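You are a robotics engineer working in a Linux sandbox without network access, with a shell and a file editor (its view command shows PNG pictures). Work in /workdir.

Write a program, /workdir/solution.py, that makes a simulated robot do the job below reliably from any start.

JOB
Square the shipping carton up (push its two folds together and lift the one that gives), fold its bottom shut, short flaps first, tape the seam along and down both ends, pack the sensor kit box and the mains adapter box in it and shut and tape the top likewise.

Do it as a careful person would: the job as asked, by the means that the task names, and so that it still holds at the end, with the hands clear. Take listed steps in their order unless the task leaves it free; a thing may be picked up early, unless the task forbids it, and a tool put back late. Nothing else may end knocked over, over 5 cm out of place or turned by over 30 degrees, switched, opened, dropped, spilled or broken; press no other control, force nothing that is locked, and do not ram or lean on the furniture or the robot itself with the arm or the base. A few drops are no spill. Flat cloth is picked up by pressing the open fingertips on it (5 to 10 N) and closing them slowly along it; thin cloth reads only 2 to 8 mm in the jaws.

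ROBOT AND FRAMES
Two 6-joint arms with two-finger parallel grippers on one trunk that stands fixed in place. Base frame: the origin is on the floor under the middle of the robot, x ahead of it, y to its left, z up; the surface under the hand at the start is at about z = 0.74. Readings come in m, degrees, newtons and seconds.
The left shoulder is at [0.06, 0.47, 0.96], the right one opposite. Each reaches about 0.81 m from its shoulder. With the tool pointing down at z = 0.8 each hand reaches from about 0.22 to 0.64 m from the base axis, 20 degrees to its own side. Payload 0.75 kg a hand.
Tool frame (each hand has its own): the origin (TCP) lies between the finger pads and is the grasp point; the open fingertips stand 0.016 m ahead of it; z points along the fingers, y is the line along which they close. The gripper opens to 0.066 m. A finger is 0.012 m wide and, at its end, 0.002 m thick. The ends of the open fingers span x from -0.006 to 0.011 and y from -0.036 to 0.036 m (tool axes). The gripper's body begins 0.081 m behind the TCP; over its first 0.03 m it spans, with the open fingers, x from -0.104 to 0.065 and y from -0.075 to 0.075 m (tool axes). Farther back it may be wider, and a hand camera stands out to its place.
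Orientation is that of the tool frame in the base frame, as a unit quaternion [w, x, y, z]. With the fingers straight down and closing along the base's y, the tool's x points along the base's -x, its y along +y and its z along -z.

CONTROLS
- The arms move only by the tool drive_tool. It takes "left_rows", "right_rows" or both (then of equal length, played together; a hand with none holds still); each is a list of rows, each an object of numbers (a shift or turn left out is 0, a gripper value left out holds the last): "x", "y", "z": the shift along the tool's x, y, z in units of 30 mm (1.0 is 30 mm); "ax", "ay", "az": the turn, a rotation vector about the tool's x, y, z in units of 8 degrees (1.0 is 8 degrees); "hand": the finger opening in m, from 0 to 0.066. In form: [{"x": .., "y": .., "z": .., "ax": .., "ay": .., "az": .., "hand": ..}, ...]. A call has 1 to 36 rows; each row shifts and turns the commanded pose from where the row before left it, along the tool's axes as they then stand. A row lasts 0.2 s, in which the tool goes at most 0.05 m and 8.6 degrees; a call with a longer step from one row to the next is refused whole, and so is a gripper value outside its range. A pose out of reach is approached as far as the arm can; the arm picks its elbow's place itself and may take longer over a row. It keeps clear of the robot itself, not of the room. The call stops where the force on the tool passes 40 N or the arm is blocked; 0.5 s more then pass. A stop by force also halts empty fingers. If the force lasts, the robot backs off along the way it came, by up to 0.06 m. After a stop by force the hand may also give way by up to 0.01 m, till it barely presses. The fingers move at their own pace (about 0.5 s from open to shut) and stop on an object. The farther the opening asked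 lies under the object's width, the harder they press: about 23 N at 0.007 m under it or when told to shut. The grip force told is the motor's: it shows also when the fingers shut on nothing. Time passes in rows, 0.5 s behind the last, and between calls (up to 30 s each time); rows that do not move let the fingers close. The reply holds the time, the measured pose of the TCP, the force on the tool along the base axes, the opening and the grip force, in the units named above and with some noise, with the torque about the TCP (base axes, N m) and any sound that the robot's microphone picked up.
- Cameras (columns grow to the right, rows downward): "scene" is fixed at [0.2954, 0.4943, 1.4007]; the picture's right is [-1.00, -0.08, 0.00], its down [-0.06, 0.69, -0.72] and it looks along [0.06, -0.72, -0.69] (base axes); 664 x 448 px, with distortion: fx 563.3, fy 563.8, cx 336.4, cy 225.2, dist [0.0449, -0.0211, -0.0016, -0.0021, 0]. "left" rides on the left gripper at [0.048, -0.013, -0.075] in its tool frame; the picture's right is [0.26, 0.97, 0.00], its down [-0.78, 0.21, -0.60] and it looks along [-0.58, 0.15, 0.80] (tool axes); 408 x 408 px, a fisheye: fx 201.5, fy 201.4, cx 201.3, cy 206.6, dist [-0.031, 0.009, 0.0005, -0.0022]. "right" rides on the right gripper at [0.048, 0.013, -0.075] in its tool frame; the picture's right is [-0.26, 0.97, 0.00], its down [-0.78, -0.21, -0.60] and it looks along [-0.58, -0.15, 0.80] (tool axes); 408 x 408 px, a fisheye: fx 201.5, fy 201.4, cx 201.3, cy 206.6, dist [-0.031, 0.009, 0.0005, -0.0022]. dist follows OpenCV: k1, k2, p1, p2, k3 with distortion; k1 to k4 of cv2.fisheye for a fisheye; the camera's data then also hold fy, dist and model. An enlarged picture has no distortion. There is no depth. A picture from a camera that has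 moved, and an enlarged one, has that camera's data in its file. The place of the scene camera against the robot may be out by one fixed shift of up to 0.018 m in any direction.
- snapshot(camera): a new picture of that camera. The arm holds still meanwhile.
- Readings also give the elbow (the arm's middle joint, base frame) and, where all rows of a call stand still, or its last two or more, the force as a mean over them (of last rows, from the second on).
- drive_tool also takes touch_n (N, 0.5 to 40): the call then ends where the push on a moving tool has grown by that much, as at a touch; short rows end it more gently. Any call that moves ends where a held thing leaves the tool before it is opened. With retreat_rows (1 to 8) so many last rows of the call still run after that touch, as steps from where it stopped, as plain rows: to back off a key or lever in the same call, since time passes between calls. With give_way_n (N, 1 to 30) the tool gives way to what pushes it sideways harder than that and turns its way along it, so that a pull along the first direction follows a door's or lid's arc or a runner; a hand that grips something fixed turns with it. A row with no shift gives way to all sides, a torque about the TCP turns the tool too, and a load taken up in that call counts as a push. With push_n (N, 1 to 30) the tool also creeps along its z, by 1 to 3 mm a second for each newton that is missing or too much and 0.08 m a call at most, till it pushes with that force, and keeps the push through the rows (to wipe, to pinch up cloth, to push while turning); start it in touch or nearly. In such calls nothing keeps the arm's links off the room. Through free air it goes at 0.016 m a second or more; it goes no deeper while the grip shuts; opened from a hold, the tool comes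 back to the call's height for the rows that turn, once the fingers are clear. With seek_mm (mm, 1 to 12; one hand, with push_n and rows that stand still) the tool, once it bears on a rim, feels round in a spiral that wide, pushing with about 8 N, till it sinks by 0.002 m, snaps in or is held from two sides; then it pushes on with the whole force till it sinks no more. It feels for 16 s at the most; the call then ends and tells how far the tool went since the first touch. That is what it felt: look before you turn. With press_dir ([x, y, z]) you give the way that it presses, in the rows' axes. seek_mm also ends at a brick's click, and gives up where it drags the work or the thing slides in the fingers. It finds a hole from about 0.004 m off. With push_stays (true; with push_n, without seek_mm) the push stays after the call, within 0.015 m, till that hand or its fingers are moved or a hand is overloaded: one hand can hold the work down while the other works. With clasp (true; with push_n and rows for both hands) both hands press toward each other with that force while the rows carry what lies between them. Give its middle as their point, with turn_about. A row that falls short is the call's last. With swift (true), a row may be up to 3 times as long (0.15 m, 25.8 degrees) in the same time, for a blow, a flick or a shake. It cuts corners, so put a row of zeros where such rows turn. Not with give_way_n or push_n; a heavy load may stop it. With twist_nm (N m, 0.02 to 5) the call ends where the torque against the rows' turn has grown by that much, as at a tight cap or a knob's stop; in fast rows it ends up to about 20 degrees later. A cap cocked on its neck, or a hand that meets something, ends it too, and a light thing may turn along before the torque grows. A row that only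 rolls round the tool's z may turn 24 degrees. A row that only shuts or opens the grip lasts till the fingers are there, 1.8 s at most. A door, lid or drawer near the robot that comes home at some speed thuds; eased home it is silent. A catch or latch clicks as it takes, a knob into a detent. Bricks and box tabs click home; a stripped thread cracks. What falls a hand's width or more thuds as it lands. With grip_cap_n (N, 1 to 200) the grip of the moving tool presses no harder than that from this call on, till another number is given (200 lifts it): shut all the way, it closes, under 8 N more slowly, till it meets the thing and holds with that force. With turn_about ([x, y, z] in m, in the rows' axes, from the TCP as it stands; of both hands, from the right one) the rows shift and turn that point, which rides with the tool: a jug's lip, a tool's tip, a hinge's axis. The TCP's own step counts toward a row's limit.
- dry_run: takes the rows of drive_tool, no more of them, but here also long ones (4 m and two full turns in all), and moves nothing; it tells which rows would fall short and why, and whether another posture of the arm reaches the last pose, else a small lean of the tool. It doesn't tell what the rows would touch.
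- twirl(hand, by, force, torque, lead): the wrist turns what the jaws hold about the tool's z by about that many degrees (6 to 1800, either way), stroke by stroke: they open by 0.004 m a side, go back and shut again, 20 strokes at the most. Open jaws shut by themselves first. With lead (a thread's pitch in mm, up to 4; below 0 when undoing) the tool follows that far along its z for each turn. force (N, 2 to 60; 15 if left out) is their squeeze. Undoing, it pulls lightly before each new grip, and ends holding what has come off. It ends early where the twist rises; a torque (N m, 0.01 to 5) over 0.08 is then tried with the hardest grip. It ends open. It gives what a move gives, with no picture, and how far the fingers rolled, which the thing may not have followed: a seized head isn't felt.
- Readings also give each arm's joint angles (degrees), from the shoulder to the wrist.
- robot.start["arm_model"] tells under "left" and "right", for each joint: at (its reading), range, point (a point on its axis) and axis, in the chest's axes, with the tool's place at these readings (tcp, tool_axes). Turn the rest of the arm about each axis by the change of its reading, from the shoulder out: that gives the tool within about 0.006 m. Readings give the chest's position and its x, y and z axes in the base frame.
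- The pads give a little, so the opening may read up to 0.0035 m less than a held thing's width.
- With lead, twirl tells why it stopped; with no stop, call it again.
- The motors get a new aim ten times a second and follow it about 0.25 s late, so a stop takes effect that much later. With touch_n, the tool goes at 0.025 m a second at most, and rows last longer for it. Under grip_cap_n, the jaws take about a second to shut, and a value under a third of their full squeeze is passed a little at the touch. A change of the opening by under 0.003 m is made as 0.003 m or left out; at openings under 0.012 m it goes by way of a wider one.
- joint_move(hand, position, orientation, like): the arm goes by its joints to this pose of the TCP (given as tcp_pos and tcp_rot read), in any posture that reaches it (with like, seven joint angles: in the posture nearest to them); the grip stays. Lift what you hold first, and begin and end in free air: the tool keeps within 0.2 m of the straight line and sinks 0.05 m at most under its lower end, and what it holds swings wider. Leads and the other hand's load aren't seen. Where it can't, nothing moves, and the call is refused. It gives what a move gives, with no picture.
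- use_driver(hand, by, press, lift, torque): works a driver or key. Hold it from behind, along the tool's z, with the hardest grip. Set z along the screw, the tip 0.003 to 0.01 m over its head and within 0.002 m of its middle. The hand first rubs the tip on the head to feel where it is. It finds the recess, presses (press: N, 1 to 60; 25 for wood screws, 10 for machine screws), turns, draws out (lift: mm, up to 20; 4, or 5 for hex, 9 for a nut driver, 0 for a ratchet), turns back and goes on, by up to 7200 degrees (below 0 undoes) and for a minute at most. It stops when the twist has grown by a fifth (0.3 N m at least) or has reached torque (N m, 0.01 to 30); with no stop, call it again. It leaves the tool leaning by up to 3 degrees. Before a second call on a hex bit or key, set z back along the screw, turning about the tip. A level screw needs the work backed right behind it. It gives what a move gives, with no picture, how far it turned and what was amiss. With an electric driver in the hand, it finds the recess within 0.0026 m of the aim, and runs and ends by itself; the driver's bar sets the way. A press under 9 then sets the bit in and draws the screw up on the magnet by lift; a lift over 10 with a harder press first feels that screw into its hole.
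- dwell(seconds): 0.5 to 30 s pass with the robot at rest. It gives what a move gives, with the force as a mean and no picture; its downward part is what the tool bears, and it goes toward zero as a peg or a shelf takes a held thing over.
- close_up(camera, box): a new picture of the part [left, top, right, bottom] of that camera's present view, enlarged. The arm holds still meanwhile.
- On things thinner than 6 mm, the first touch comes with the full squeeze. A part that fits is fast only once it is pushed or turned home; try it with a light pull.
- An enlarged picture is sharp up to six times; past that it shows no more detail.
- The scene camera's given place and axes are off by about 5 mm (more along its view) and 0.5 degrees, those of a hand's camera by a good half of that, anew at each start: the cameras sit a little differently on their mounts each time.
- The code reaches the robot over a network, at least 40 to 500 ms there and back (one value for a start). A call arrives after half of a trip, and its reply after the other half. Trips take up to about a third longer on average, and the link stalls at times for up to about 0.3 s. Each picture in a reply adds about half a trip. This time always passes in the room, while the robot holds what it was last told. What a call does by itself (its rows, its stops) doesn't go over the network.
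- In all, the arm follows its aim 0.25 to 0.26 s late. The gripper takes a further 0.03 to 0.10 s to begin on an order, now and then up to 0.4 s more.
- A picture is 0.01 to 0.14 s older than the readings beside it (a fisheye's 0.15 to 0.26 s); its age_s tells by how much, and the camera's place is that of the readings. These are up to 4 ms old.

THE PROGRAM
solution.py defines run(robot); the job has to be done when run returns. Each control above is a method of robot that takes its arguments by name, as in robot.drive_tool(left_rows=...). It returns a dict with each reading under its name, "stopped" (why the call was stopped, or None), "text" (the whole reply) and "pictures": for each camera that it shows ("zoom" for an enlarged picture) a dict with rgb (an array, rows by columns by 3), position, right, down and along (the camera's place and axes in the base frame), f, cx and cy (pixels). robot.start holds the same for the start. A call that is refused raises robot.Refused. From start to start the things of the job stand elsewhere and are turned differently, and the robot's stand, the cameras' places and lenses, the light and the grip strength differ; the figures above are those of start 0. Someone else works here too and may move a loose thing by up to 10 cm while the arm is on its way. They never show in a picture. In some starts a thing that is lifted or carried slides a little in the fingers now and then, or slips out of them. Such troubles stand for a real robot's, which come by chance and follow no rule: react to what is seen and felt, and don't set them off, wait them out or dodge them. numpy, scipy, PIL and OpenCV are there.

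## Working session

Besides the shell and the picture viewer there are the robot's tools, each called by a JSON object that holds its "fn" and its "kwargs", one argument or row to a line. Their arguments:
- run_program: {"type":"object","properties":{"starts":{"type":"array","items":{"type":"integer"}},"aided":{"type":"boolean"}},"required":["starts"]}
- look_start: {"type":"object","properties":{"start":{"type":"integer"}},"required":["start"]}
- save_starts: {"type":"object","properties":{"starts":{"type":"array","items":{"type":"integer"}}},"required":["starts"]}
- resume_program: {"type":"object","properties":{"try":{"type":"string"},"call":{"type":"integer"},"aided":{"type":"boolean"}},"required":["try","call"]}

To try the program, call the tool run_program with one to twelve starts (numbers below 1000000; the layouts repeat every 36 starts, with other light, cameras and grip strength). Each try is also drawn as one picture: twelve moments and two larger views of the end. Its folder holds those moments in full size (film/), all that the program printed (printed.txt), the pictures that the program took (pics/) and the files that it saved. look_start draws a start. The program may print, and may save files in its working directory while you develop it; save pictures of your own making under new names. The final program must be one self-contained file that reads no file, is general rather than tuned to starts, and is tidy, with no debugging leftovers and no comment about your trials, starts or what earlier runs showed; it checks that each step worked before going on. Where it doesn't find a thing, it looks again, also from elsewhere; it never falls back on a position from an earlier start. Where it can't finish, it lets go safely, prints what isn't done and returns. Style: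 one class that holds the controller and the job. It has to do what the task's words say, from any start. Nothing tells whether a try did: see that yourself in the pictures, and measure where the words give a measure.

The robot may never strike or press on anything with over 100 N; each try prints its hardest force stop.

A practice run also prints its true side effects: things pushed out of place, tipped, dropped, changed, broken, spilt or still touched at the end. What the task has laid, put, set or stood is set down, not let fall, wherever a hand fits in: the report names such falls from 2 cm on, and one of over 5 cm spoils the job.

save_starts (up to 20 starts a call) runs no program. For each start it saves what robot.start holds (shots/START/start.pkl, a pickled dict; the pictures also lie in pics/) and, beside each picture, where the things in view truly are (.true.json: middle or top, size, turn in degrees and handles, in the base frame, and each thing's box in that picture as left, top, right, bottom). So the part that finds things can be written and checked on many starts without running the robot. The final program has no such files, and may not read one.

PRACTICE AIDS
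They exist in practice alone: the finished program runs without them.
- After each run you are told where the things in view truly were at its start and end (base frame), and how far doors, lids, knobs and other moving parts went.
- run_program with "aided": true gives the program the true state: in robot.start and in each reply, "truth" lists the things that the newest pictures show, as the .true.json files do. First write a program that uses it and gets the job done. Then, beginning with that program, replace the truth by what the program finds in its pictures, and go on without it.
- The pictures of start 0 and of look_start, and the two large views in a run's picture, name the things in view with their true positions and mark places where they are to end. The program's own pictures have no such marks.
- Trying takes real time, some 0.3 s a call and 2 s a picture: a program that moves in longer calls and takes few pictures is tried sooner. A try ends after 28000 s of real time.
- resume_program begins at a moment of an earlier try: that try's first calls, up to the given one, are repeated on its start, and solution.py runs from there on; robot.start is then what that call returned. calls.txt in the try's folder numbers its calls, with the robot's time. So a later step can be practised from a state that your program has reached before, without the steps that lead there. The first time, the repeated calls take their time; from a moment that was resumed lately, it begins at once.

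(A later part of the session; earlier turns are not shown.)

```bash
cd /workdir; sed -n 1,300p src/e_job.py
```

```text
class Job(Sight):
    def __init__(self, robot):
        super().__init__(robot)
        self.stance, self.flaps, self.shear = "flat", dict.fromkeys(FLAPS, 0.0), 0.0
        self.last_seen, self.packed = [], set()
        self.pitches = cycle((58, 54, 61))
        self.gun_home, self.strip_laid, self.steer = None, False, 0.0

    def station(self):
        return float(np.clip(0.39, self.edge + 0.11, self.edge + 0.21))

    def middle(self):
        return vec(self.station(), 0, 90)

    # ---- the two boxes

    def grips_on(self, name):
        centre, yaw = self.things[name]
        tools = [(aim(yaw + back, pitch, roll), 1 + pitch / 45 - roll / 900) for back in (0, 180) for pitch in (90, 76, 62, 48)
                 for roll in (0, 180)]
        return [(h, [(centre + Z * up - R[:, 2] * off, R) for up, off in ((0.012, 0.08), (0.012, 0), (0.07, 0))], merit)
                for h in HANDS for R, merit in tools]

    def come_to(self, name, choice, width=0.066, within=0.02):
        """Take a hand to the start of the way that `choice()` gives for a thing, until the thing is seen to have stayed.

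        Gives the hand, and the way moved to where the thing now shows."""
        for _ in range(4):
            before, yaw = self.things[name]
            chosen = choice()
            self.stand_by(*(h for h in HANDS if chosen[0] not in (h, None)))
            (hand, way), = self.approach(chosen, grip=width).items()
            if self.recheck(name, [self.look(hand)]) < within:
                self.note("pick " + name)
                centre, now = self.things[name]
                swing = turn(2, wrap(now - yaw, 180))
                return hand, [(centre + swing @ (p - before), swing @ R) for p, R in way]
        raise Trouble(f"the {name} doesn't stay put")

    def pick(self, name, grips):
        """Lift a box by the best of the grips that `grips(name)` offers; gives the hand."""
        hand, way = self.come_to(name, lambda: self.choose(grips(name), [name], 0.066))
        self.go(0.015, **{hand: blend(way[0], way[1], 0.6)})
        self.settle(hand)
        self.go(0.01, **{hand: way[1]})
        self.grip(**{hand: 0.03})
        if not 0.037 < self.opening(hand) < 0.059:
            self.release(hand)
            raise Trouble(f"the grip on the {name} missed")
        (p, R), (centre, yaw) = self.pose(hand), self.things[name]
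        self.hold(hand, name, R.T @ (centre - p) * (1, 0, 1), way[1][1].T @ turn(2, yaw), BOX_BALLS)
        del self.solids[name]
        self.go(0.012, **{hand: way[2]})
        return hand

    def hold(self, hand, name, offset, axes, balls):
        """Note what a hand holds, and where its middle and its axes lie in the tool's frame."""
        self.held[hand] = dict(name=name, offset=offset, axes=axes, width=self.opening(hand),
                               balls=np.c_[offset + balls[:, :3] @ axes.T, balls[:, 3]])

    def drawing_choice(self, name):
        """A way to draw a box towards the middle of the table with a fingertip on its lid."""
        centre, yaw = self.things[name]
        pull = 0.08 * unit(vec(self.station(), 0.05, centre[2]) - centre)
        ahead, options = heading(yaw) * np.sign(heading(yaw) @ pull), []
        for h, lead, swing, pitch, roll in product(HANDS, (0.15, 0.36), (0, -25, 25, -50, 50), (55, 45, 70, 39, 85), (90, -90, 0)):
            point = centre + Z * 0.02 + ahead * lead * BOXES[name][0]
            R = aim(bearing(point - self.shoulder[h]) + swing, pitch, roll)
            moves = (Z * 0.04 - 0.04 * R[:, 2], Z * 0.025, 0 * Z, pull, pull + Z * 0.04, pull + Z * 0.05 - 0.05 * R[:, 2])
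            options.append((h, [tips_at(point + move, R) for move in moves], 1 - lead - 0.2 * (pitch < 40)))
        return self.choose(options, [name], 0)

    def draw_nearer(self, name):
        """Draw a box that can't be gripped where it lies into the open."""
        hand, way = self.come_to(name, partial(self.drawing_choice, name))
        centre, yaw = self.things[name]
        self.grip(**{hand: 0})
        self.go(0.012, **{hand: way[1]})
        self.go(0.008, push={hand: -5 * Z}, **{hand: way[2]})
        self.go(0.008, **{hand: way[3]})
        self.go(0.012, push={hand: np.zeros(3)}, **{hand: way[4]})
        self.note_place(name, (*(centre + way[3][0] - way[2][0])[:2], yaw))
        self.go(0.02, {hand: 0.066}, **{hand: way[5]})
        self.recheck(name, [self.look(hand)])

    def put_on_deck(self, hand):
        name, offset, axes = (self.held[hand][key] for key in ("name", "offset", "axes"))
        spots = [vec(0.1, y, DECK + 0.02) for y in (0.085, -0.045, 0.215)]
        spots = [spot for spot in spots if all(np.linalg.norm(spot - self.things[other][0]) > 0.12 for other in BOXES if other != name)]
        options = [(hand, [(spot + Z * up - R @ offset, R) for up in (0.06, 0.003, 0.07)], 0.7 ** k)
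                   for k, spot in enumerate(spots) for yaw in range(0, 360, 30) for R in [turn(2, yaw) @ axes.T]]
        way = self.approach(self.choose(options, ["load"]))[hand]
        self.go(0.008, **{hand: way[1]})
        self.release(hand)
        p, R = way[1]
        self.note_place(name, (*(p + R @ offset)[:2], bearing(R @ axes[:, 0])), DECK)
        self.go(0.015, **{hand: way[2]})
        self.stand_by(hand)

    def clear_table(self):
        """Set both boxes aside, the easier one first."""
        for name in sorted(BOXES, key=lambda name: -max(self.choose(self.grips_on(name), [name], 0.066)[3], self.drawing_choice(name)[3] / 10)):
            self.park(name)
            self.mark('parkA')

    def park(self, name):
        """Set a box aside on the robot's deck, which clears the table and brings it within the left hand's reach."""
        if self.things[name][0][2] > DECK and self.choose(self.deck_grips(name), [name], 0.066)[0]:
            return
        for _ in range(3):
            if self.choose(self.grips_on(name), [name], 0.066)[3] > 3:
                break
            self.draw_nearer(name)
        self.put_on_deck(self.pick(name, self.grips_on))

    # ---- opening the carton

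    def see_pack(self):
        centre = self.things[PACK][0]
        attitudes = [(yaw, pitch) for pitch in (70, 58) for yaw in (55, 30, 80)]
        return self.recheck(PACK, [self.watch("right", centre, attitudes, 0.24)])

    def sliding_options(self, hand, goal, swing, reach=1):
        """Ways for a fingertip, on its own side of the flat carton or amid it, to slide the carton to a goal and turn it."""
        (centre, yaw), options = self.things[PACK], []
        for turned, pitch, roll in product((0, 25, -25, 50), (75, 62, 50, 42), (90, -90)):
            out = heading(SIDE[hand] * (90 + turned) - swing / 2)
            arm = reach * out * min((0.14, 0.085) / (abs(out @ turn(2, yaw))[:2] + 1e-6)) + Z * 0.001
            points = [centre + arm + Z * 0.045, centre + arm] + [goal + turn(2, swing * share) @ arm for share in (0, 0.5, 1)]
            R = aim(bearing(goal + arm - self.shoulder[hand]), pitch, roll)
            if points[1][0] > self.edge + 0.02:
                options.append((hand, [tips_at(p, R) for p in points + [points[-1] + Z * 0.05]], 1 - abs(turned) / 100))
        return options

    def opening_room(self, centre, yaw, pitch):
        return min(10, least(self.opening_choices(centre, yaw, pitch)))

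    def line_up_pack(self, pitch):
        """Slide the flat carton under the fingertips to where it can be opened, its folds to the left and right."""
        goals = [(vec(max(self.station() - nearer, self.edge + 0.115), y, TABLE + 0.007), square)
                 for nearer, square, y in product((0, 0.025, 0.05), (-90, -97), (-0.06, -0.045, -0.03))]
        goal, square = max(goals, key=lambda goal: min(self.opening_room(goal[0] + off, goal[1], pitch)
                                                       for off in (-0.015 * Y, 0.015 * Y, 0.01 * X)))
        if 'DRAW' in globals(): print('   goal', goal, square)
        for _ in range(7):
            self.see_pack()
            self.note("pack")
            centre, yaw = self.things[PACK]
            move, swing = goal - centre, np.clip(wrap(square - yaw), -40, 40)
            if np.linalg.norm(move) < 0.03 and abs(swing) < 9 and self.opening_room(centre, yaw, pitch) > 1:
                return
            end = goal
            choices = [self.choose(self.sliding_options(h, end, swing), [PACK, "table"], 0) for h in HANDS]
            if not all(choice[0] for choice in choices):
                end, swing = centre + move * min(1, 0.12 / np.linalg.norm(move)), 0
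                choices = [self.choose([way for h in HANDS for way in self.sliding_options(h, end, 0, 0)], [PACK, "table"], 0)]
            ways = self.approach(*choices, grip=0)
            self.go(0.008, push={h: -5 * Z for h in ways}, **{h: ways[h][1] for h in ways})
            self.go(0.01, **{h: ways[h][2:-1] for h in ways})
            self.go(0.012, push={h: np.zeros(3) for h in ways}, **{h: ways[h][-1] for h in ways})
            self.note_place(PACK, (*end[:2], yaw + swing))
            self.stand_by("left")
        raise Trouble("the flat carton doesn't slide into place")

    def opening_choices(self, centre, yaw, pitch):
        """Ways for the left hand to stop its fold, and for the right one to lift the other about the crease under it."""
        u, base = heading(yaw), vec(*centre[:2], TABLE)
        stops = [(-0.197, 0.06), (-0.197, 0.001), (-0.172, 0.001), (-0.22, 0.008), (-0.27, 0.04)]
        heel = (0.194, 0.011 * heading(pitch)[0], 0)
        lifts = [(0.194, 0.06, 0), heel, heel, *((*((0.04, 0.002) + 0.154 * heading(a)[:2]), a) for a, _ in OPENING), (0.035, 0.195, 100)]
        left = [("left", [tips_at(base + u * s + Z * up, aim(yaw, 42, roll)) for s, up in stops], 1) for roll in (90, -90)]
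        right = [("right", [tips_at(base + u * s + Z * up, aim(yaw + 180, np.interp(angle, (12, 55, 110), (pitch, *later))))
                            for s, up, angle in lifts], merit) for later, merit in (((78, 88), 1), ((74, 78), 0.6))]
        return self.choose(left, [PACK, "table"], 0), self.choose(right, [PACK, "table"], 0.03)

    def lift_fold(self, pitch):
        """Push the folds together and lift the right one, which gives, until the walls stand past the square.

        With its heel on the table, a finger at this pitch meets the fold on its crease, where the least force does."""
        centre, yaw = self.things[PACK]
        u, free = heading(yaw), {h: np.zeros(3) for h in HANDS}
        left, right = self.opening_choices(centre, yaw, pitch)
        ways = {**self.approach(right, grip=0.03), **self.approach(left, grip=0)}
        self.go(0.012, **{h: (way[1][0] + Z * 0.012, way[1][1]) for h, way in ways.items()})
        self.go(0.002, push={h: -4 * Z for h in HANDS}, **{h: (way[1][0] - Z * 0.002, way[1][1]) for h, way in ways.items()})
        rise = {h: self.pose(h)[0][2] - way[1][0][2] + 0.0012 for h, way in ways.items()}
        stop, lift = ([(p + Z * rise[h], R) for p, R in ways[h]] for h in HANDS)
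        self.go(push=free, left=stop[1], right=lift[1])
        self.settle(*HANDS, within=0.001)
        self.note(f"pop rise {rise}")
        self.go(0.003, left=stop[2])
        self.go(push={"left": 4 * u, "right": -4 * u}, left=[stop[2]] * 6, right=lift[2])
        spans = []
        for k, (angle, force) in enumerate(OPENING):
            along, up, _ = force * heading(angle)
            poses = {"left": stop[2]} if k < 8 else {}
            self.go(0.008, push={"left": max(along, 1) * u - Z, "right": -along * u - up * Z}, right=lift[k + 3], **poses)
            spans.append(np.linalg.norm(self.tips("left") - self.tips("right")))
            self.note(f"pop {angle} {spans[-1]:.3f}")
            if spans[0] < 0.345 or (k == 4 and spans[4] > spans[1] - 0.01):
                self.go(0.01, push={"left": 3 * u - Z, "right": -3 * u}, left=stop[2], right=lift[3])
                self.go(0.01, push=free, left=stop[1::-1], right=[blend(lift[1], lift[0], 0.2), lift[0]])
                raise Trouble("the flat carton doesn't open")
            if k == 5:
                del self.solids[PACK]
                self.place_carton("lying", *(centre - u * 0.03)[:2], yaw + 180, 20)
            if k == 7:
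                self.go(0.015, push={"left": free["left"]}, left=stop[-2:])
        self.go(0.02, push=free, right=lift[-1])

    def square_up(self):
        if self.stance == "flat":
            pitch = next(self.pitches)
            self.line_up_pack(pitch)
            self.mark('lined')
            self.lift_fold(pitch)
        try:
            self.see_carton(spread=0.012, shear=12)
            require(self.shear < 50, "the carton has fallen flat again")
        except Trouble:
            self.stance, self.last_seen = "flat", []
            del self.solids["carton"]
            self.find(PACK)
            raise

    # ---- the opened carton

    def spot(self, along=0.0, across=0.0, up=0.0):
        """A point of the carton: along its seam to the left, across it to the near side, and up from its middle."""
        return self.carton[0] + self.carton[1] @ vec(along, across, up)

    def place_carton(self, stance, x, y, yaw, shear=0.0, **flaps):
        self.stance, self.place, self.shear = stance, vec(x, y, yaw), shear
        self.flaps.update(flaps)
        self.carton = centre, C = carton_frame(stance, x, y, yaw, shear if stance == "lying" else 0)
        if stance == "lying":
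            self.solids["carton"] = block(centre, (2 * (LONG + abs(C[:, 1] @ C[:, 0]) * WIDE), 0.25, 2 * (centre[2] - TABLE)), turn(2, yaw))
            return
        top = centre[2] + HIGH_HINGE
        self.solids["carton"] = block((x, y, (top + TABLE) / 2), (2 * (LONG + SKIN), 2 * (WIDE + SKIN), top - TABLE), C)
        for name, angle in self.flaps.items():
            hinge, axes = flap_frame(name, angle)
            size = (2 * abs(axes[:, 0] @ (LONG, WIDE, 0)), FLAP, 2 * SKIN)
            self.solids[name] = block(centre + C @ (hinge + axes[:, 1] * FLAP / 2), size, C @ axes)

    def carton_state(self, **flaps):
        return self.stance, np.r_[self.place, self.shear, list({**self.flaps, **flaps}.values())]

    def carton_views(self, *hands):
        point, turned = vec(*self.carton[0][:2], max(self.carton[0][2], 0.83)), wrap(self.place[2] - 90)
        return [self.watch(h, point, [(turned / (1 + (h == "left")) - SIDE[h] * yaw, pitch)
                                      for pitch in (50, 60, 42) for yaw in (55, 40, 70)], 0.27) for h in hands]

    def fit_carton(self, views, stance, guess, spread, shear=3):
        """The carton's state near a guess, and the share of its outline that shows there."""
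        shape = (shut_shape if min(guess[-2:]) > 80 else carton_shape)(stance)
        values, quality = self.locate(views, shape, guess, np.r_[spread, spread, 400 * spread, shear, [8] * 4])
        return values, quality * any(in_sight(view, vec(*values[:2], MIDDLE_HEIGHT[stance])) for view in views)

    def confirm_carton(self, hand):
        values, quality = self.fit_carton(self.carton_views(hand), *self.carton_state(), 0.008)
        if 'DRAW' in globals(): print('   confirm', ((values[:3] - self.place) * (1000, 1000, 1)).round(), round(quality, 2))
        require(quality > 0.42 and np.linalg.norm(values[:2] - self.place[:2]) < 0.02, "the carton has been moved")

    def see_carton(self, *others, spread=0.008, shear=3):
        """Fit the carton to new views and give these. It is as it should now be, as last seen, or in another given state."""
        states = [self.carton_state(), *self.last_seen, *others]
        for elsewhere in (False, True):
            views = self.overview("left", (75,)) + self.overview("right", (75,)) if elsewhere else self.carton_views(*HANDS)
            fits = []
            for move in NEARBY:
                for stance, guess in states:
                    moved = guess + np.r_[move, np.zeros(5)]
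                    fits.append((stance, *self.fit_carton(views, stance, moved, 0.018 if any(move) else spread, shear)))
                stance, values, quality = max(fits, key=lambda fit: fit[2])
                if quality > 0.53:
                    break
            if quality > 0.42:
                self.place_carton(stance, *values[:4], **dict(zip(FLAPS, values[4:])))
                self.last_seen = [self.carton_state()]
                self.seen(values, [fit[2] for fit in fits], states[0][1])
                return views
        raise Trouble("can't find the carton")

    def clasp_ways(self, begin, end, rolls, tool_roll, contact, pitches, gaps=(0.035, 0.035)):
        """Both hands' poses for clasping the short walls and rolling the carton over about its seam to a new place."""
        first, last = begin[2], end[2]
        start = vec(*begin[:2], MIDDLE_HEIGHT[self.stance])
        finish = vec(*end[:2], MIDDLE_HEIGHT["inverted" if self.stance == "lying" else "upright"] + 0.003)
        a, b = (centre + turn(2, yaw) @ turn(0, roll) @ contact for centre, yaw, roll in zip((start, finish), (first, last), rolls))
        middle = vec(*(a + b)[:2] / 2, 0.915)
        stages = [(a + Z * 0.03, first, 0, gaps), (a, first, 0, gaps), (a, first, 0, (0, 0)), (a + Z * 0.04, first, 0, (0, 0))]
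        stages += [(middle, (first + last) / 2, share, (0, 0)) for share in np.linspace(0, 1, 7)]
        stages += [(b + Z * 0.03, last, 1, (0, 0)), (b, last, 1, (0, 0)), (b, last, 1, (0.035, 0.035)), (b + Z * 0.05, last, 1, (0.05, 0.05))]
        ways = {h: [] for h in HANDS}
        for point, yaw, share, offs in stages:
            C = turn(2, yaw) @ turn(0, rolls[0] + (rolls[1] - rolls[0]) * share)
            pitch = pitches[0] + (pitches[1] - pitches[0]) * (1 - np.cos(np.pi * share)) / 2
            for h, off in zip(HANDS, offs):
                tool = C @ aim(90 + 90 * SIDE[h], pitch, tool_roll)
```

```bash
cd /workdir; sed -n 300,579p src/e_job.py
```

```text
                tool = C @ aim(90 + 90 * SIDE[h], pitch, tool_roll)
                ways[h].append(tips_at(point + C[:, 0] * SIDE[h] * (LONG + SKIN + off), tool))
        return ways

    def clasp(self, choices, width, force):
        """Go through both hands' ways, pressing the fingertips on the short walls from the third pose on."""
        ways = self.approach(*choices, grip=width)
        across = [unit(left[0] - right[0]) * force for left, right in zip(ways["left"], ways["right"])]
        for part, pace, pressing in ((slice(1, 2), 0.016, 0), (slice(2, 3), 0.008, 1), (slice(3, 4), 0.012, 1),
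                                     (slice(4, -3), 0.013, 1), (slice(-3, -2), 0.008, 1), (slice(-2, None), 0.014, 0)):
            self.go(pace, push={h: -SIDE[h] * pressing * np.array(across[part]) for h in HANDS},
                    **{h: ways[h][part] for h in HANDS})
            self.note(f"clasp {part.start}")

    def on_carton(self, hand, ways, width, merits=None):
        options = [(hand, way, merit) for way, merit in zip(ways, merits or [1] * len(ways))]
        return self.choose(options, ["carton", *FLAPS], width)

    def best_clasp(self, options):
        return max(([self.on_carton(h, [ways[h]], 0.05) for h in HANDS] for ways in options), key=lambda pair: min(least(pair), 8))

    def from_above(self, hand, ways, width, merits):
        return self.on_carton(hand, [[(way[0][0] + Z * 0.05, way[0][1])] + way for way in ways], width, merits)

    def descend(self, *choices, grip):
        """Bring hands down along ways that were chosen from above, and give the rest of these ways by hand."""
        ways = {h: way[1:] for h, way in self.approach(*choices, grip=grip, exactly=False).items()}
        self.go(0.015, **{h: way[0] for h, way in ways.items()})
        self.settle(*ways)
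        return ways

    def stand_up(self):
        """Clasp the lying carton square and stand it on its top flaps."""
        if self.stance == "lying":
            lean = WIDE * np.sin(np.radians(self.shear))
            self.place[:2] += heading(self.place[2])[:2] * lean
            options = [self.clasp_ways(self.place, self.middle(), (-90, 0), 0, -Y * up, (pitch, 0), (0.02, 0.025 + 2 * lean))
                       for pitch, up in product((0, 8, -8), (0.014, 0.028))]
            self.clasp(self.best_clasp(options), 0.05, 8)
            self.place_carton("inverted", *self.middle())
            self.see_carton(spread=0.012, shear=8)
        require(self.stance == "inverted", "the carton doesn't stand")

    def turning_choices(self, begin, end):
        return self.best_clasp([self.clasp_ways(begin, end, (0, roll), tool_roll, -0.018 * Z, (8, -8))
                                for roll, tool_roll in product((180, -180), (180, 0))])

    def turn_over(self):
        if self.stance == "inverted":
            places = [self.middle() + (-nearer, left, 0) for nearer, left in ((0, 0), (0, 0.025), (0.02, 0.025), (0.02, 0.05))]
            place = max(places, key=lambda place: min(least(self.turning_choices(place - (0, 0.012, 0), place)), 8))
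            self.carry(place, 0.015)
            self.clasp(self.turning_choices(self.place, place), 0.05, 6)
            self.place_carton("upright", *place, **dict.fromkeys(FLAPS, 0.0))
            self.see_carton(spread=0.012)
        require(self.stance == "upright", "the carton is still upside down")

    def carry_choices(self, start, end, lift):
        """Ways to move the carton between two fingertips. These grip the card when they meet it squarely or at a wide slant."""
        stages = [(0, 0.03, 0.04), (0, 0, 0.03), (0, 0, 0)] + [(share, lift, 0) for share in np.linspace(0, 1, 4)]
        stages += [(1, 0.001, 0), (1, 0.001, 0.03), (1, 0.04, 0.05)]
        frames = [(*carton_frame(self.stance, *(start + (end - start) * share)), up, off) for share, up, off in stages]
        attitudes = list(product((0, 25, -25, 50, -50), (90, -90)))
        return [self.on_carton(h, [[tips_at(p + C @ (SIDE[h] * (LONG + SKIN + off), 0, 0.015 + up),
                                            C @ turn(0, cant) @ aim(90 + 90 * SIDE[h], 51, roll)) for p, C, up, off in frames]
                                   for cant, roll in attitudes], 0, [1 - abs(cant) / 200 for cant, _ in attitudes])
                for h in HANDS]

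    def carry(self, end, within=0.012):
        """Move the carton to a place (x, y, yaw); once it is packed, it slides."""
        for _ in range(3):
            if np.linalg.norm((self.place - end) * (1, 1, 0.003)) < within:
                return
            self.clasp(self.carry_choices(self.place, vec(*end), 0.015 * (self.stance == "inverted")), 0, 4.5)
            self.place_carton(self.stance, *end)
            self.see_carton()

    # ---- flaps

    def on_flap(self, name, angle, radius, off=0.0):
        """A point off the outer face of an upper flap that is folded in by `angle`, and the way to push it in."""
        hinge, axes = flap_frame(name, angle)
        return self.spot(*(hinge + axes @ (0, radius, SKIN + off))), -self.carton[1] @ axes[:, 2]

    def crease_choice(self, hand):
        """A way to fold a short flap right down with one finger and pinch it against its wall, so that it stays."""
        t, w = self.carton[1].T[:2]
        out = t * SIDE[hand]
        stages = [(0, 0.035, 22)] + [(a, 0.002, lean) for a, lean in zip(SHORT_FOLD, (22, 20, 16, 12, 8, 8))]
        ways = []
        for pitch in (72, 64):
            way = []
            for angle, off, lean in stages:
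                R = rotation(np.cross(Z, out) * np.radians(lean)) @ aim(bearing(-w), pitch)
                finger = R[:, 1] * np.sign(R[:, 1] @ out) * 0.034
                way.append(tips_at(self.on_flap(hand, angle, 0.045, off)[0] - w * 0.035 + finger, R))
            pinch = tips_at(self.spot(SIDE[hand] * (LONG - 0.002), -0.035, LOW_HINGE - 0.024), R)
            ways.append(way + [pinch, (pinch[0] + Z * 0.07 + out * 0.015, R), (pinch[0] + Z * 0.13 + out * 0.06, R)])
        return self.from_above(hand, ways, 0.066, [1, 0.8])

    def reach_flaps(self, **flaps):
        """Bring hands to flaps, each given as its name and its (angle, radius, distance off) stages; gives their ways.

        Closed fingertips come from their own side; two open ones on the near flap keep the carton from turning."""
        t, w = self.carton[1].T[:2]
        ways = {}
        for hand, (name, stages) in flaps.items():
            points = np.array([self.on_flap(name, *stage)[0] for stage in stages])
            outside, yaw, width = np.sign(stages[0][2]), bearing(-SIDE[hand] * t), 0
            if name in HANDS:
                points, attitudes = points - 0.035 * w, product(yaw + vec(0, 12, -12), (42, 34), (90, -90))
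            elif name == "near" and outside > 0:
                points, attitudes, width = points + 0.014 * t, product([bearing(-w)], (30, 38)), 0.066
            else:
                attitudes = product(yaw + outside * vec(12, 0, -15), (62, 55, 46))
            options = [[tips_at(p, aim(*attitude)) for p in points] for attitude in attitudes]
            choice = self.from_above(hand, options, width, [0.95 ** k for k in range(len(options))])
            ways.update(self.descend(choice, grip=width))
        return ways

    def back(self, hand, wall):
        """Put a hand against a wall, so that the carton can't slide away from the other; gives the way off."""
        off = 0.007 if wall == "far" else 0.001
        clear, backing = self.reach_flaps(**{hand: (wall, [(0, -0.014, 0.035), (0, -0.014, off)])})[hand]
        self.go(0.008, **{hand: backing})
        return {hand: [clear, (clear[0] + Z * 0.05, clear[1])]}

    def fold(self, ways, names, angles, force):
        """Go on through the hands' ways, pushing flaps through a row of angles; a hand without a way pushes back."""
        push = {h: np.array([force * min(k, 1) * self.on_flap(names[h], min(angle, 90), 0)[1] for k, angle in enumerate(angles)])
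                for h in ways}
        self.go(0.01, **{h: ways[h][1] for h in ways})
        self.note("fold 0")
        ways = {h: ways[h][1:len(angles) + 1] for h in ways}
        for h, mate in zip(HANDS, HANDS[::-1]):
            if h not in ways:
                ways[h], push[h] = [self.goal(h)] * len(angles), self.push[h] - push[mate] * (0.8, 0.8, 0)
        self.go(0.009, push=push, **ways)
        self.note("fold end")

    def crease(self, *hands):
        """Fold short flaps right down, and keep them pinched against their walls; gives the ways off."""
        ways = {}
        for h in hands:
            ways.update(self.descend(self.crease_choice(h), grip=0.066))
        self.fold(ways, {h: h for h in hands}, SHORT_FOLD, 3.5)
        self.go(0.01, push={h: np.zeros(3) for h in hands}, **{h: ways[h][-3] for h in hands})
        self.note("short down")
        down = [h for h in hands if self.pose(h)[0][2] - self.goal(h)[0][2] < 0.015]
        if down:
            self.grip(**dict.fromkeys(down, 0.004))
        self.note("pinched")
        self.place_carton(self.stance, *self.place, **{h: 98 if h in down else 30 for h in hands})
        self.last_seen = []
        off = {h: ways[h][-2:] for h in hands}
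        if len(down) < len(hands):
            self.unpinch(off)
            raise Trouble("a short flap didn't go down")
        return off

    def unpinch(self, ways):
        self.grip(**dict.fromkeys(ways, 0.066))
        self.go(0.02, **ways)

    def fold_flap(self, hand, name, last=90):
        """Fold a flap down and stay on it, pressing the carton to the table; gives the way off."""
        radius = 0.042 if name in HANDS else 0.056
        angles = np.linspace(np.clip(self.flaps[name] - 15, -12, 20), last, 6)
        stages = [(min(angles[0], self.flaps[name]), 0.04)] + [(a, 0.004) for a in angles] + [(65, 0.005), (40, 0.015), (25, 0.05)]
        ways = self.reach_flaps(**{hand: (name, [(angle, radius, off) for angle, off in stages])})
        self.fold(ways, {hand: name}, angles, 3.5)
        self.go(push={hand: -8 * Z}, **{hand: [self.goal(hand)] * 2})
        self.place_carton(self.stance, *self.place, **{name: last})
        self.note("long down")
        return {hand: ways[hand][-3:]}

    def crease_backed(self, hand):
        """Crease one short flap while the other hand backs the other end; gives the way off."""
        mate = HANDS[hand == "left"]
        backing, off = self.back(mate, mate), self.crease(hand)
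        self.go(0.015, push={mate: np.zeros(3)}, **backing)
        return off

    def let_up(self, ways, hand, name):
        """Leave a long flap, which springs back halfway, and check that the hand had it right down."""
        tips = self.tips(hand)
        self.go(0.012, push={h: np.zeros(3) for h in ways}, **ways)
        self.place_carton(self.stance, *self.place, **{n: 50 for n in ("near", "far") if self.flaps[n] > 80})
        self.last_seen = []
        self.see_carton()
        _, across, up = (tips - self.carton[0]) @ self.carton[1]
        if 'DRAW' in globals(): print('   let up', name, round(1000 * (WIDE - across * FLAPS[name][1])), round(1000 * (up - HIGH_HINGE)))
        down = np.degrees(np.arctan2(WIDE - across * FLAPS[name][1], max(up - HIGH_HINGE - 0.006, 0.008))) > 62
        self.place_carton(self.stance, *self.place, **{name: 50 if down else 15})
        self.last_seen = []
        require(down, f"the {name} flap didn't go down")

    def folded(self, *names):
        return all(self.flaps[name] > (68 if name in HANDS else 32) for name in names)

    def shut_bottom(self):
        """The empty carton slides easily, so one hand always works against the other."""
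        if standing := [h for h in HANDS if not self.folded(h)]:
            self.carry(self.middle(), 0.025)
            self.unpinch(self.crease(*HANDS) if len(standing) == 2 else self.crease_backed(*standing))
            self.see_carton()
            self.mark('short')
        require(self.folded(*HANDS), "a short flap stands out")
        for hand, name, mate, wall in (("right", "far", "left", "near"), ("left", "near", "right", "far")):
            if not self.folded(name):
                self.carry(self.middle(), 0.025)
                self.let_up({**self.back(mate, wall), **self.fold_flap(hand, name)}, hand, name)

    def shut_top(self):
        """Over the boxes the right flap can't be creased, so it is held until the near flap keeps it in."""
        if not self.folded("near"):
            self.carry(self.middle(), 0.025)
            if max(self.flaps["near"], self.flaps["far"]) > 10:
                self.splay_long_flaps()
            off = self.crease_backed("left")
            self.fold_flap("right", "right", 116)
            self.unpinch(off)
            off = self.fold_flap("left", "near")
            self.shift(0.012, right=0.04 * Z - 0.06 * self.carton[1][:, 0])
            self.place_carton(self.stance, *self.place, right=90)
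            self.let_up(off, "left", "near")
            self.mark('near')
        if not self.folded("far"):
            self.carry(self.middle(), 0.04)
            self.let_up({**self.fold_flap("left", "near"), **self.fold_flap("right", "far")}, "right", "far")

    def splay_long_flaps(self):
        """Bend the long flaps outwards, so that a hand fits into the carton."""
        names, angles = {"left": "near", "right": "far"}, (0, -25, -50, -72)
        stages = [(a, 0.052, -0.007) for a in angles] + [(-25, 0.052, -0.03)]
        t = self.carton[1][:, 0]
        ways = self.reach_flaps(**{h: (name, [(max(self.flaps[name], 0), 0.052, -0.03)] + stages) for h, name in names.items()})
        self.fold(ways, names, angles, -2.5)
        self.go(0.012, push={h: np.zeros(3) for h in HANDS}, **{h: ways[h][-1] for h in HANDS})
        self.shift(0.02, **{h: Z * 0.06 + SIDE[h] * 0.02 * t for h in HANDS})
        self.place_carton(self.stance, *self.place, near=-32, far=-32)
        self.see_carton()

    # ---- packing

    def deck_grips(self, name):
        centre, yaw = self.things[name]
        return [("left", [(centre + Z * up, aim(yaw + back, 83)) for up in (0.09, 0.021, 0.08)], 1) for back in (0, 180)]

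    def is_packed(self, name):
        centre, C = self.carton
        return np.all(abs((self.things[name][0] - centre) @ C)[:2] < (LONG, WIDE))

    def pack(self, name):
        """Take a box from the deck and set it down in the carton, across the seam."""
        if not self.is_packed(name):
            self.park(name)
            self.carry(self.middle(), 0.025)
            if max(self.flaps["near"], self.flaps["far"]) > -18:
                self.splay_long_flaps()
            require(max(self.flaps["near"], self.flaps["far"]) < -18, "the long flaps don't stay open")
            self.pick(name, self.deck_grips)
            self.confirm_carton("right")
            w, way = self.carton[1][:, 1], []
            for along, height, lean in SET_DOWN[name]:
                R = rotation(w * np.radians(lean)) @ aim(bearing(-w), 83)
                way.append((vec(*self.spot(along)[:2], TABLE + height) - R @ self.held["left"]["offset"], R))
            self.approach(self.choose([("left", way, 1)], ["load", "carton", *FLAPS], 0.066))
            for pose in way[1:]:
                self.go(0.008, left=pose)
                self.note("lower " + name)
                require(self.pose("left")[0][2] - pose[0][2] < 0.02, f"the {name} doesn't go down into the carton")
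            self.release("left")
            self.note_place(name, (*self.spot(along)[:2], bearing(w)))
            self.go(0.01, left=way[-2::-1])
            self.recheck(name, [self.look("left")])
            self.see_carton()
            require(self.is_packed(name), f"the {name} isn't in the carton")
        del self.solids[name]
        self.packed.add(name)
```

```bash
cd /workdir; cat src/f_tape.py
```

```text
class Tape(Job):
    # ---- the tape gun

    def gun_choice(self, centre, yaw):
        G = turn(2, yaw)
        options = [("right", [(centre + G @ GRASP + Z * up, turn(2, skew) @ G @ GUN_TOOL) for up in (0.06, 0, 0.06)],
                    0.9 ** abs(skew)) for skew in (0, 3, -3, 6, -6, 9, -9)]
        return self.choose(options, [GUN, "handle", "table", "load"], 0.06, bends=(1,))

    def hold_gun(self, offset, axes):
        self.gun_in_hand = self.gun_seen = offset, axes
        self.hold("right", GUN, offset, axes, GUN_BALLS)
        self.working_point["right"] = offset + axes @ ROLLER

    def see_gun_in_hand(self):
        """Measure where the gun's origin and its axes lie in the tool's frame; tells whether it showed well."""
        view = dict(self.look("right"), slopes=np.zeros((6, 12)))
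        (p, R), (offset, axes) = self.pose("right"), self.gun_seen
        scatter = block_diag(np.diag([0.007, 0.001, 0.006, 1.5, 6, 2]) ** 2, self.doubt)

        def held(v):
            spin = axes @ rotation(np.radians(v[3:6]))
            return offset + axes @ (v[:3] + GRASP) - spin @ GRASP, spin

        best = 0.6
        for droop in (0, 8, -8, 16):
            values, _, quality = self.fit([view], lambda v: gun_shape(p + R @ held(v)[0], R @ held(v)[1]),
                                          vec(0, 0, 0, 0, droop, 0), scatter, (45, 22, 10, 4))
            if 'DRAW' in globals() and (quality > best or not droop): self._hand = values[:6] * (1000, 1000, 1000, 1, 1, 1), quality
            if quality > best:
                best, self.gun_seen = quality, held(values)
            if best > 0.7:
                break
        return best > 0.6

    def close_on_handle(self, way):
        self.go(0.015, right=blend(way[0], way[1], 0.6))
        self.settle("right")
        self.go(0.01, right=way[1])
        self.settle("right")
        self.grip(right=0)
        if abs(self.opening("right") - 0.0215) > 0.004:
            self.release("right", 0.06)
            raise Trouble("the grip on the tape gun missed")
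        del self.solids[GUN], self.solids["handle"]

    def take_gun(self):
        self.come_to(GUN, lambda: self.gun_choice(*self.things[GUN]), 0.06)
        hand, way = self.gun_choice(*self.things[GUN])[:2]
        self.gun_home = self.gun_home or self.things[GUN]
        require(hand and self.lie == "face up", "the tape gun can't be gripped as it lies")
        self.close_on_handle(way)
        self.hold_gun(-GUN_TOOL.T @ GRASP, GUN_TOOL.T)
        self.go(0.015, right=way[2])

    def return_gun(self):
        """Lay the gun back. Its head droops in the fingers, and is turned level again as it meets the table."""
        centre, yaw = self.gun_home
        way = self.approach(self.gun_choice(centre, yaw))["right"]
        self.note("gun over")
        self.go(0.008, right=way[1], push={"right": -2 * Z})
        self.release("right", 0.06)
        self.note_place(GUN, (*centre[:2], yaw))
        self.gun_home = None
        self.go(0.015, right=way[2], push={"right": np.zeros(3)})

    def lay_gun_flat(self):
        """Tip a gun that stands on its edge onto its side with a fingertip, face up if there is room."""
        centre, yaw = self.things[GUN]
        G = turn(2, yaw) @ LIES[self.lie][0]
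        top = vec(*(centre + G @ ROLL)[:2], TABLE + 0.095)
        options = [("right", [tips_at(top + side * G[:, 2] * off + Z * up, aim(bearing(top - self.shoulder["right"]), pitch))
                              for off, up in ((0.055, 0.05), (0.055, 0), (-0.035, 0), (-0.035, 0.06))], merit)
                   for (side, merit), pitch in product(((1, 1), (-1, 0.3)), (80, 60, 45))]
        way = self.approach(self.choose(options, [GUN, "handle"], 0), grip=0)["right"]
        self.go(0.008, right=way[1:])

    def hang_gun(self):
        """Lift the gun by the end of its handle, so that it swings down between the fingers."""
        for _ in range(2):
            centre, yaw = self.things[GUN]
            G = turn(2, yaw) @ LIES[self.lie][0]
            end, options = centre + G @ TAIL, []
            for back, pitch, inward in product((0, 180), (90, 72, 55), (0, 0.08, 0.16)):
                R, upright = aim(yaw + back, pitch), aim(yaw + back, 90)
                top = end + unit((self.shoulder["right"] + 0.3 * X - end) * (1, 1, 0)) * inward + Z * 0.29
                options.append(("right", [(end - 0.07 * R[:, 2], R), (end, R), (end + 0.2 * Z, R), (top, upright)], pitch / 90 - inward))
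            way = self.approach(self.choose(options, [GUN, "handle", "table"], 0.06), grip=0.06)["right"]
            if self.recheck(GUN, [self.look("right")]) < 0.006:
                break
        self.close_on_handle(way)
        side = np.sign(G[:, 1] @ way[1][1][:, 1])
        axes = np.column_stack([Z, side * Y, -side * X])
        self.hold_gun(-axes @ TAIL, axes)
        self.go(0.012, right=way[2:])

    def lay_hanging_gun(self):
        """Set the hanging gun's nose on the table near its place, and lower its handle so that it lies face up."""
        (centre, yaw), options = self.gun_home, []
        for nearer, turned in product((0.02, 0.06, 0.1), (0, 12, -12)):
            G = turn(2, yaw + turned)
            nose = centre + G @ (NOSE - nearer * X)
            R = G @ turn(1, 90) @ self.gun_in_hand[1].T
            way = [(nose + G @ turn(1, angle) @ (TAIL - NOSE) + Z * up, R)
                   for angle, up in ((85, 0.025), (85, 0), (70, 0), (52, 0), (34, 0), (16, 0), (0, 0), (0, 0.08))]
            options.append(("right", way, 1 - nearer - abs(turned) / 200))
        way = self.approach(self.choose(options, ["load", "table"], 0.06))["right"]
        self.note("gun hangs")
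        self.go(0.01, right=way[1:-1], push={"right": -2 * Z})
        self.release("right", 0.06)
        self.go(0.015, right=way[-1], push={"right": np.zeros(3)})

    def put_gun_back(self):
        """Lay the gun back in its place, from the hand or from wherever it has fallen."""
        for _ in range(8):
            if not self.gun_home:
                return
            if "right" in self.held:
                hanging = self.gun_in_hand[1][2, 0] > 0.99
                self.lay_hanging_gun() if hanging else self.return_gun()
                continue
            self.find(GUN, self.overview("right"))
            self.note("gun found")
            if not self.lie.startswith("face"):
                self.lay_gun_flat()
            elif self.lie == "face up" and self.gun_choice(*self.things[GUN])[3] > 3:
                self.take_gun()
            else:
                self.hang_gun()
        require(not self.gun_home, "the tape gun isn't back in its place")

    # ---- taping

    def roller_at(self, along, up, lean):
        """The right hand's pose with the roller's axle at a place over the seam and the handle leaning ahead."""
        t, w = self.carton[1].T[:2]
        offset, axes = self.gun_in_hand
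        tool = rotation(w * np.radians(lean)) @ np.column_stack([-Z, -t, w]) @ axes.T
        return self.spot(along, self.steer, up) - tool @ (offset + axes @ ROLLER), tool

    def holding_choice(self):
        """A way for the left hand to press both long flaps down, then to move aside and hold the carton by its rim."""
        yaw = self.place[2] + 180
        ways = [[tips_at(self.spot(along, across, HIGH_HINGE + SKIN + up), aim(yaw + swing, pitch))
                 for along, across, up, swing, pitch in ((0.01, 0, 0.08, 0, first), (0.01, 0, 0.04, 0, first), (0.01, 0, 0, 0, first),
                                                         (0.01, 0, 0.03, 0, first), (0.07, -0.03, 0.048, 0, first),
                                                         (0.055, -0.052, 0.033, -48, 45), (0.055, -0.052, 0, -48, 45),
                                                         (0.055, -0.06, 0.05, -48, 45))] for first in (50, 57, 44)]
        return self.on_carton("left", ways, 0.06, [1, 0.9, 0.8])

    def taping_choice(self):
        way = [self.roller_at(*stage[:3]) for stage in TAPE_START + TAPE_ON + TAPE_OFF + TAPE_END + TAPE_CLEAR]
        return self.choose([("right", way, 1)], ["carton", *FLAPS], 0.02, bends=(1,))

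    def taping_place(self):
        """The place and turn of the carton at which both arms can best tape it."""
        start, best = self.place.copy(), (0, None)
        sagged = GUN_TOOL.T @ turn(1, 10)
        self.gun_in_hand = -sagged @ GRASP, sagged
        for yaw, y, x in product((127, 122, 132), (-0.155, -0.135, -0.175), self.station() + vec(0, 0.025, -0.025)):
            self.place_carton(self.stance, x, y, yaw)
            score = min(self.taping_choice()[3], self.holding_choice()[3], 8)
            if score > best[0]:
                score = min(score, least(self.carry_choices(start, self.place, 0.01)))
                if 'DRAW' in globals(): print('   station', self.place, round(score, 1))
                best = max(best, (score, (x, y, yaw)), key=lambda option: option[0])
            if best[0] >= 8:
                break
        self.place_carton(self.stance, *start)
        if best[1] is None:
            raise Trouble("no room to tape the carton")
        return best[1]

    def roll(self, stages):
        """Take the roller through its stages. While the tape hangs on the carton, only a lost gun ends this."""
        t, bend = self.carton[1][:, 0], np.sign(self.target["right"][4])
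        for along, up, lean, ahead, upward in stages:
            for change in (0, -2, 2, -4, 4, -7, 7):
                try:
                    self.go(0.006, right=self.roller_at(along, up, lean + change), push={"right": ahead * t + upward * Z})
                    break
                except Trouble:
                    require(not self.has_lost("right"), "the tape gun has slipped out")
                    if self.inverse("right", self.roller_at(along, up, lean + change), bend) is not None:
                        break
            self.note(f"roll {along} {up} {lean} {change}")

    def follow_seam(self, stages):
        """Roll through stages, and steer the roller back to the seam after each; tells how far it ends beside it."""
        for stage in stages:
            self.roll([stage])
            self.see_gun_in_hand()
            (offset, axes), (p, R) = self.gun_seen, self.pose("right")
            along, aside, _ = (p + R @ (offset + axes @ ROLLER) - self.carton[0]) @ self.carton[1]
            self.steer = np.clip(self.steer - 0.6 * aside, -0.02, 0.02)
            self.note(f"steer {aside * 1000:.0f} {self.steer * 1000:.0f}")
            if along < stage[0] - 0.045:
                self.shift(0.012, right=0.14 * Z)
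                raise Trouble("the roller is stuck")
        return abs(aside)

    def lay_strip(self):
        """Lay one strip up the right end, along the seam and down the left end; tells whether it is in one piece."""
        for _ in range(3):
            self.approach(self.taping_choice(), exactly=False)
            if self.see_gun_in_hand():
                break
            self.shift(right=0.05 * Z)
        else:
            raise Trouble("can't make out the tape gun in the hand")
        self.note("steer 0 0")
        self.hold_gun(*self.gun_seen)
        self.confirm_carton("left")
        hold = self.approach(self.holding_choice(), grip=0.06)["left"]
        self.go(0.01, left=hold[1])
        self.go(0.008, left=hold[2], push={"left": -10 * Z})
        self.place_carton(self.stance, *self.place, near=90, far=90)
        self.note("held")
        self.roll(TAPE_START[:1])
        self.settle("right")
        self.follow_seam(TAPE_START[1:])
        self.heard = ""
        self.follow_seam(TAPE_ON)
        self.go(0.015, left=hold[3], push={"left": np.zeros(3)})
        self.go(0.015, {"left": 0}, left=hold[4:6])
        self.go(0.008, left=hold[6], push={"left": -11 * Z})
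        self.mark('mid')
        self.follow_seam(TAPE_OFF)
        whole = "snap" not in self.heard
        for _ in range(3):
            if self.follow_seam(TAPE_END) < 0.009:
                break
        self.mark('laid')
        return whole

    def cut(self):
        """Lean the gun back onto its blade and draw it away; the roll is heard if the tape still hangs on."""
        for more in (0, 3, 6):
            self.roll([(along, up, lean - more, *push) for along, up, lean, *push in TAPE_CUT])
            self.heard = ""
            self.roll(TAPE_CLEAR[:1])
            if "rip" not in self.heard.rpartition("snap")[2]:
                break
        self.roll(TAPE_CLEAR[1:])
        self.shift(0.015, left=Z * 0.05)

    def shows_tape(self, views):
        """Whether the tape's colour lies on both long flaps all along the seam, and down both ends."""
        seam = [(along, HIGH_HINGE + SKIN, across) for along in np.linspace(-0.09, 0.09, 5) for across in (-0.008, 0.008)]
        ends = [(side * (LONG + SKIN), up, 0) for side in (-1, 1) for up in (0.035, 0.02)]
        points = np.array([[self.spot(along, across, up) for across in (on, -0.05, 0.05)] for along, up, on in seam + ends])
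        amber = [tints(view, points)[..., 2] @ (1, -0.5, -0.5) * in_sight(view, points[:, 0]) for view in views]
        if 'DRAW' in globals(): print('   tape', np.max(amber, 0).round(2))
        return np.max(amber, 0).min() > 0.12

    def tape(self):
        if not self.strip_laid:
            self.steer = 0.0
            self.carry(self.taping_place())
            self.mark('carried')
            self.take_gun()
            whole = self.lay_strip()
            self.cut()
            self.strip_laid = whole
        self.put_gun_back()
        views = self.see_carton()
        whole, self.strip_laid = self.strip_laid, False
        require(whole, "the tape was cut short")
        require(min(self.flaps["near"], self.flaps["far"]) > 68 and self.shows_tape(views), "the tape doesn't lie right")

    # ---- the job

    def recover(self):
        """After a mishap, get both hands free and empty, and see how things stand."""
        lost = [(h, thing["name"]) for h, thing in self.held.items() if self.has_lost(h)]
        for hand, name in lost:
            self.release(hand)
        self.back_off()
        for hand in [h for h, thing in self.held.items() if thing["name"] in BOXES]:
            self.put_on_deck(hand)
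        self.put_gun_back()
        if self.stance in ("inverted", "upright"):
            self.see_carton()
        for name in self.things.keys() & BOXES.keys() - self.solids.keys() - self.packed:
            self.find(name)

    def succeeds(self, what, step):
        for attempt in range(ATTEMPTS):
            try:
                if attempt:
                    self.recover()
                step()
                return True
            except (Trouble, self.robot.Refused) as trouble:
                print(f"Could not {what}: {trouble}.")
                self.note("trouble")
        with suppress(Trouble):
            self.recover()
        return False

    def steps(self):
        return [("look over the table", self.survey),
                ("set the two boxes aside", self.clear_table),
                ("square the carton up", self.square_up),
                ("stand it on its top", self.stand_up),
                ("fold its bottom shut", self.shut_bottom),
                ("tape its bottom", self.tape),
                ("turn it over", self.turn_over),
                (f"pack the {ADAPTER}", partial(self.pack, ADAPTER)),
                (f"pack the {KIT}", partial(self.pack, KIT)),
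                ("fold its top shut", self.shut_top),
                ("tape its top", self.tape)]

    def work(self):
        steps = self.steps()
        while steps and self.succeeds(*steps[0]):
            self.mark(steps[0][0])
            del steps[0]
        for hand in HANDS:
            with suppress(Trouble):
                self.stand_by(hand)
        print("Not done: " + "; ".join(what for what, _ in steps) + "." if steps else "The carton is packed and taped.")
```

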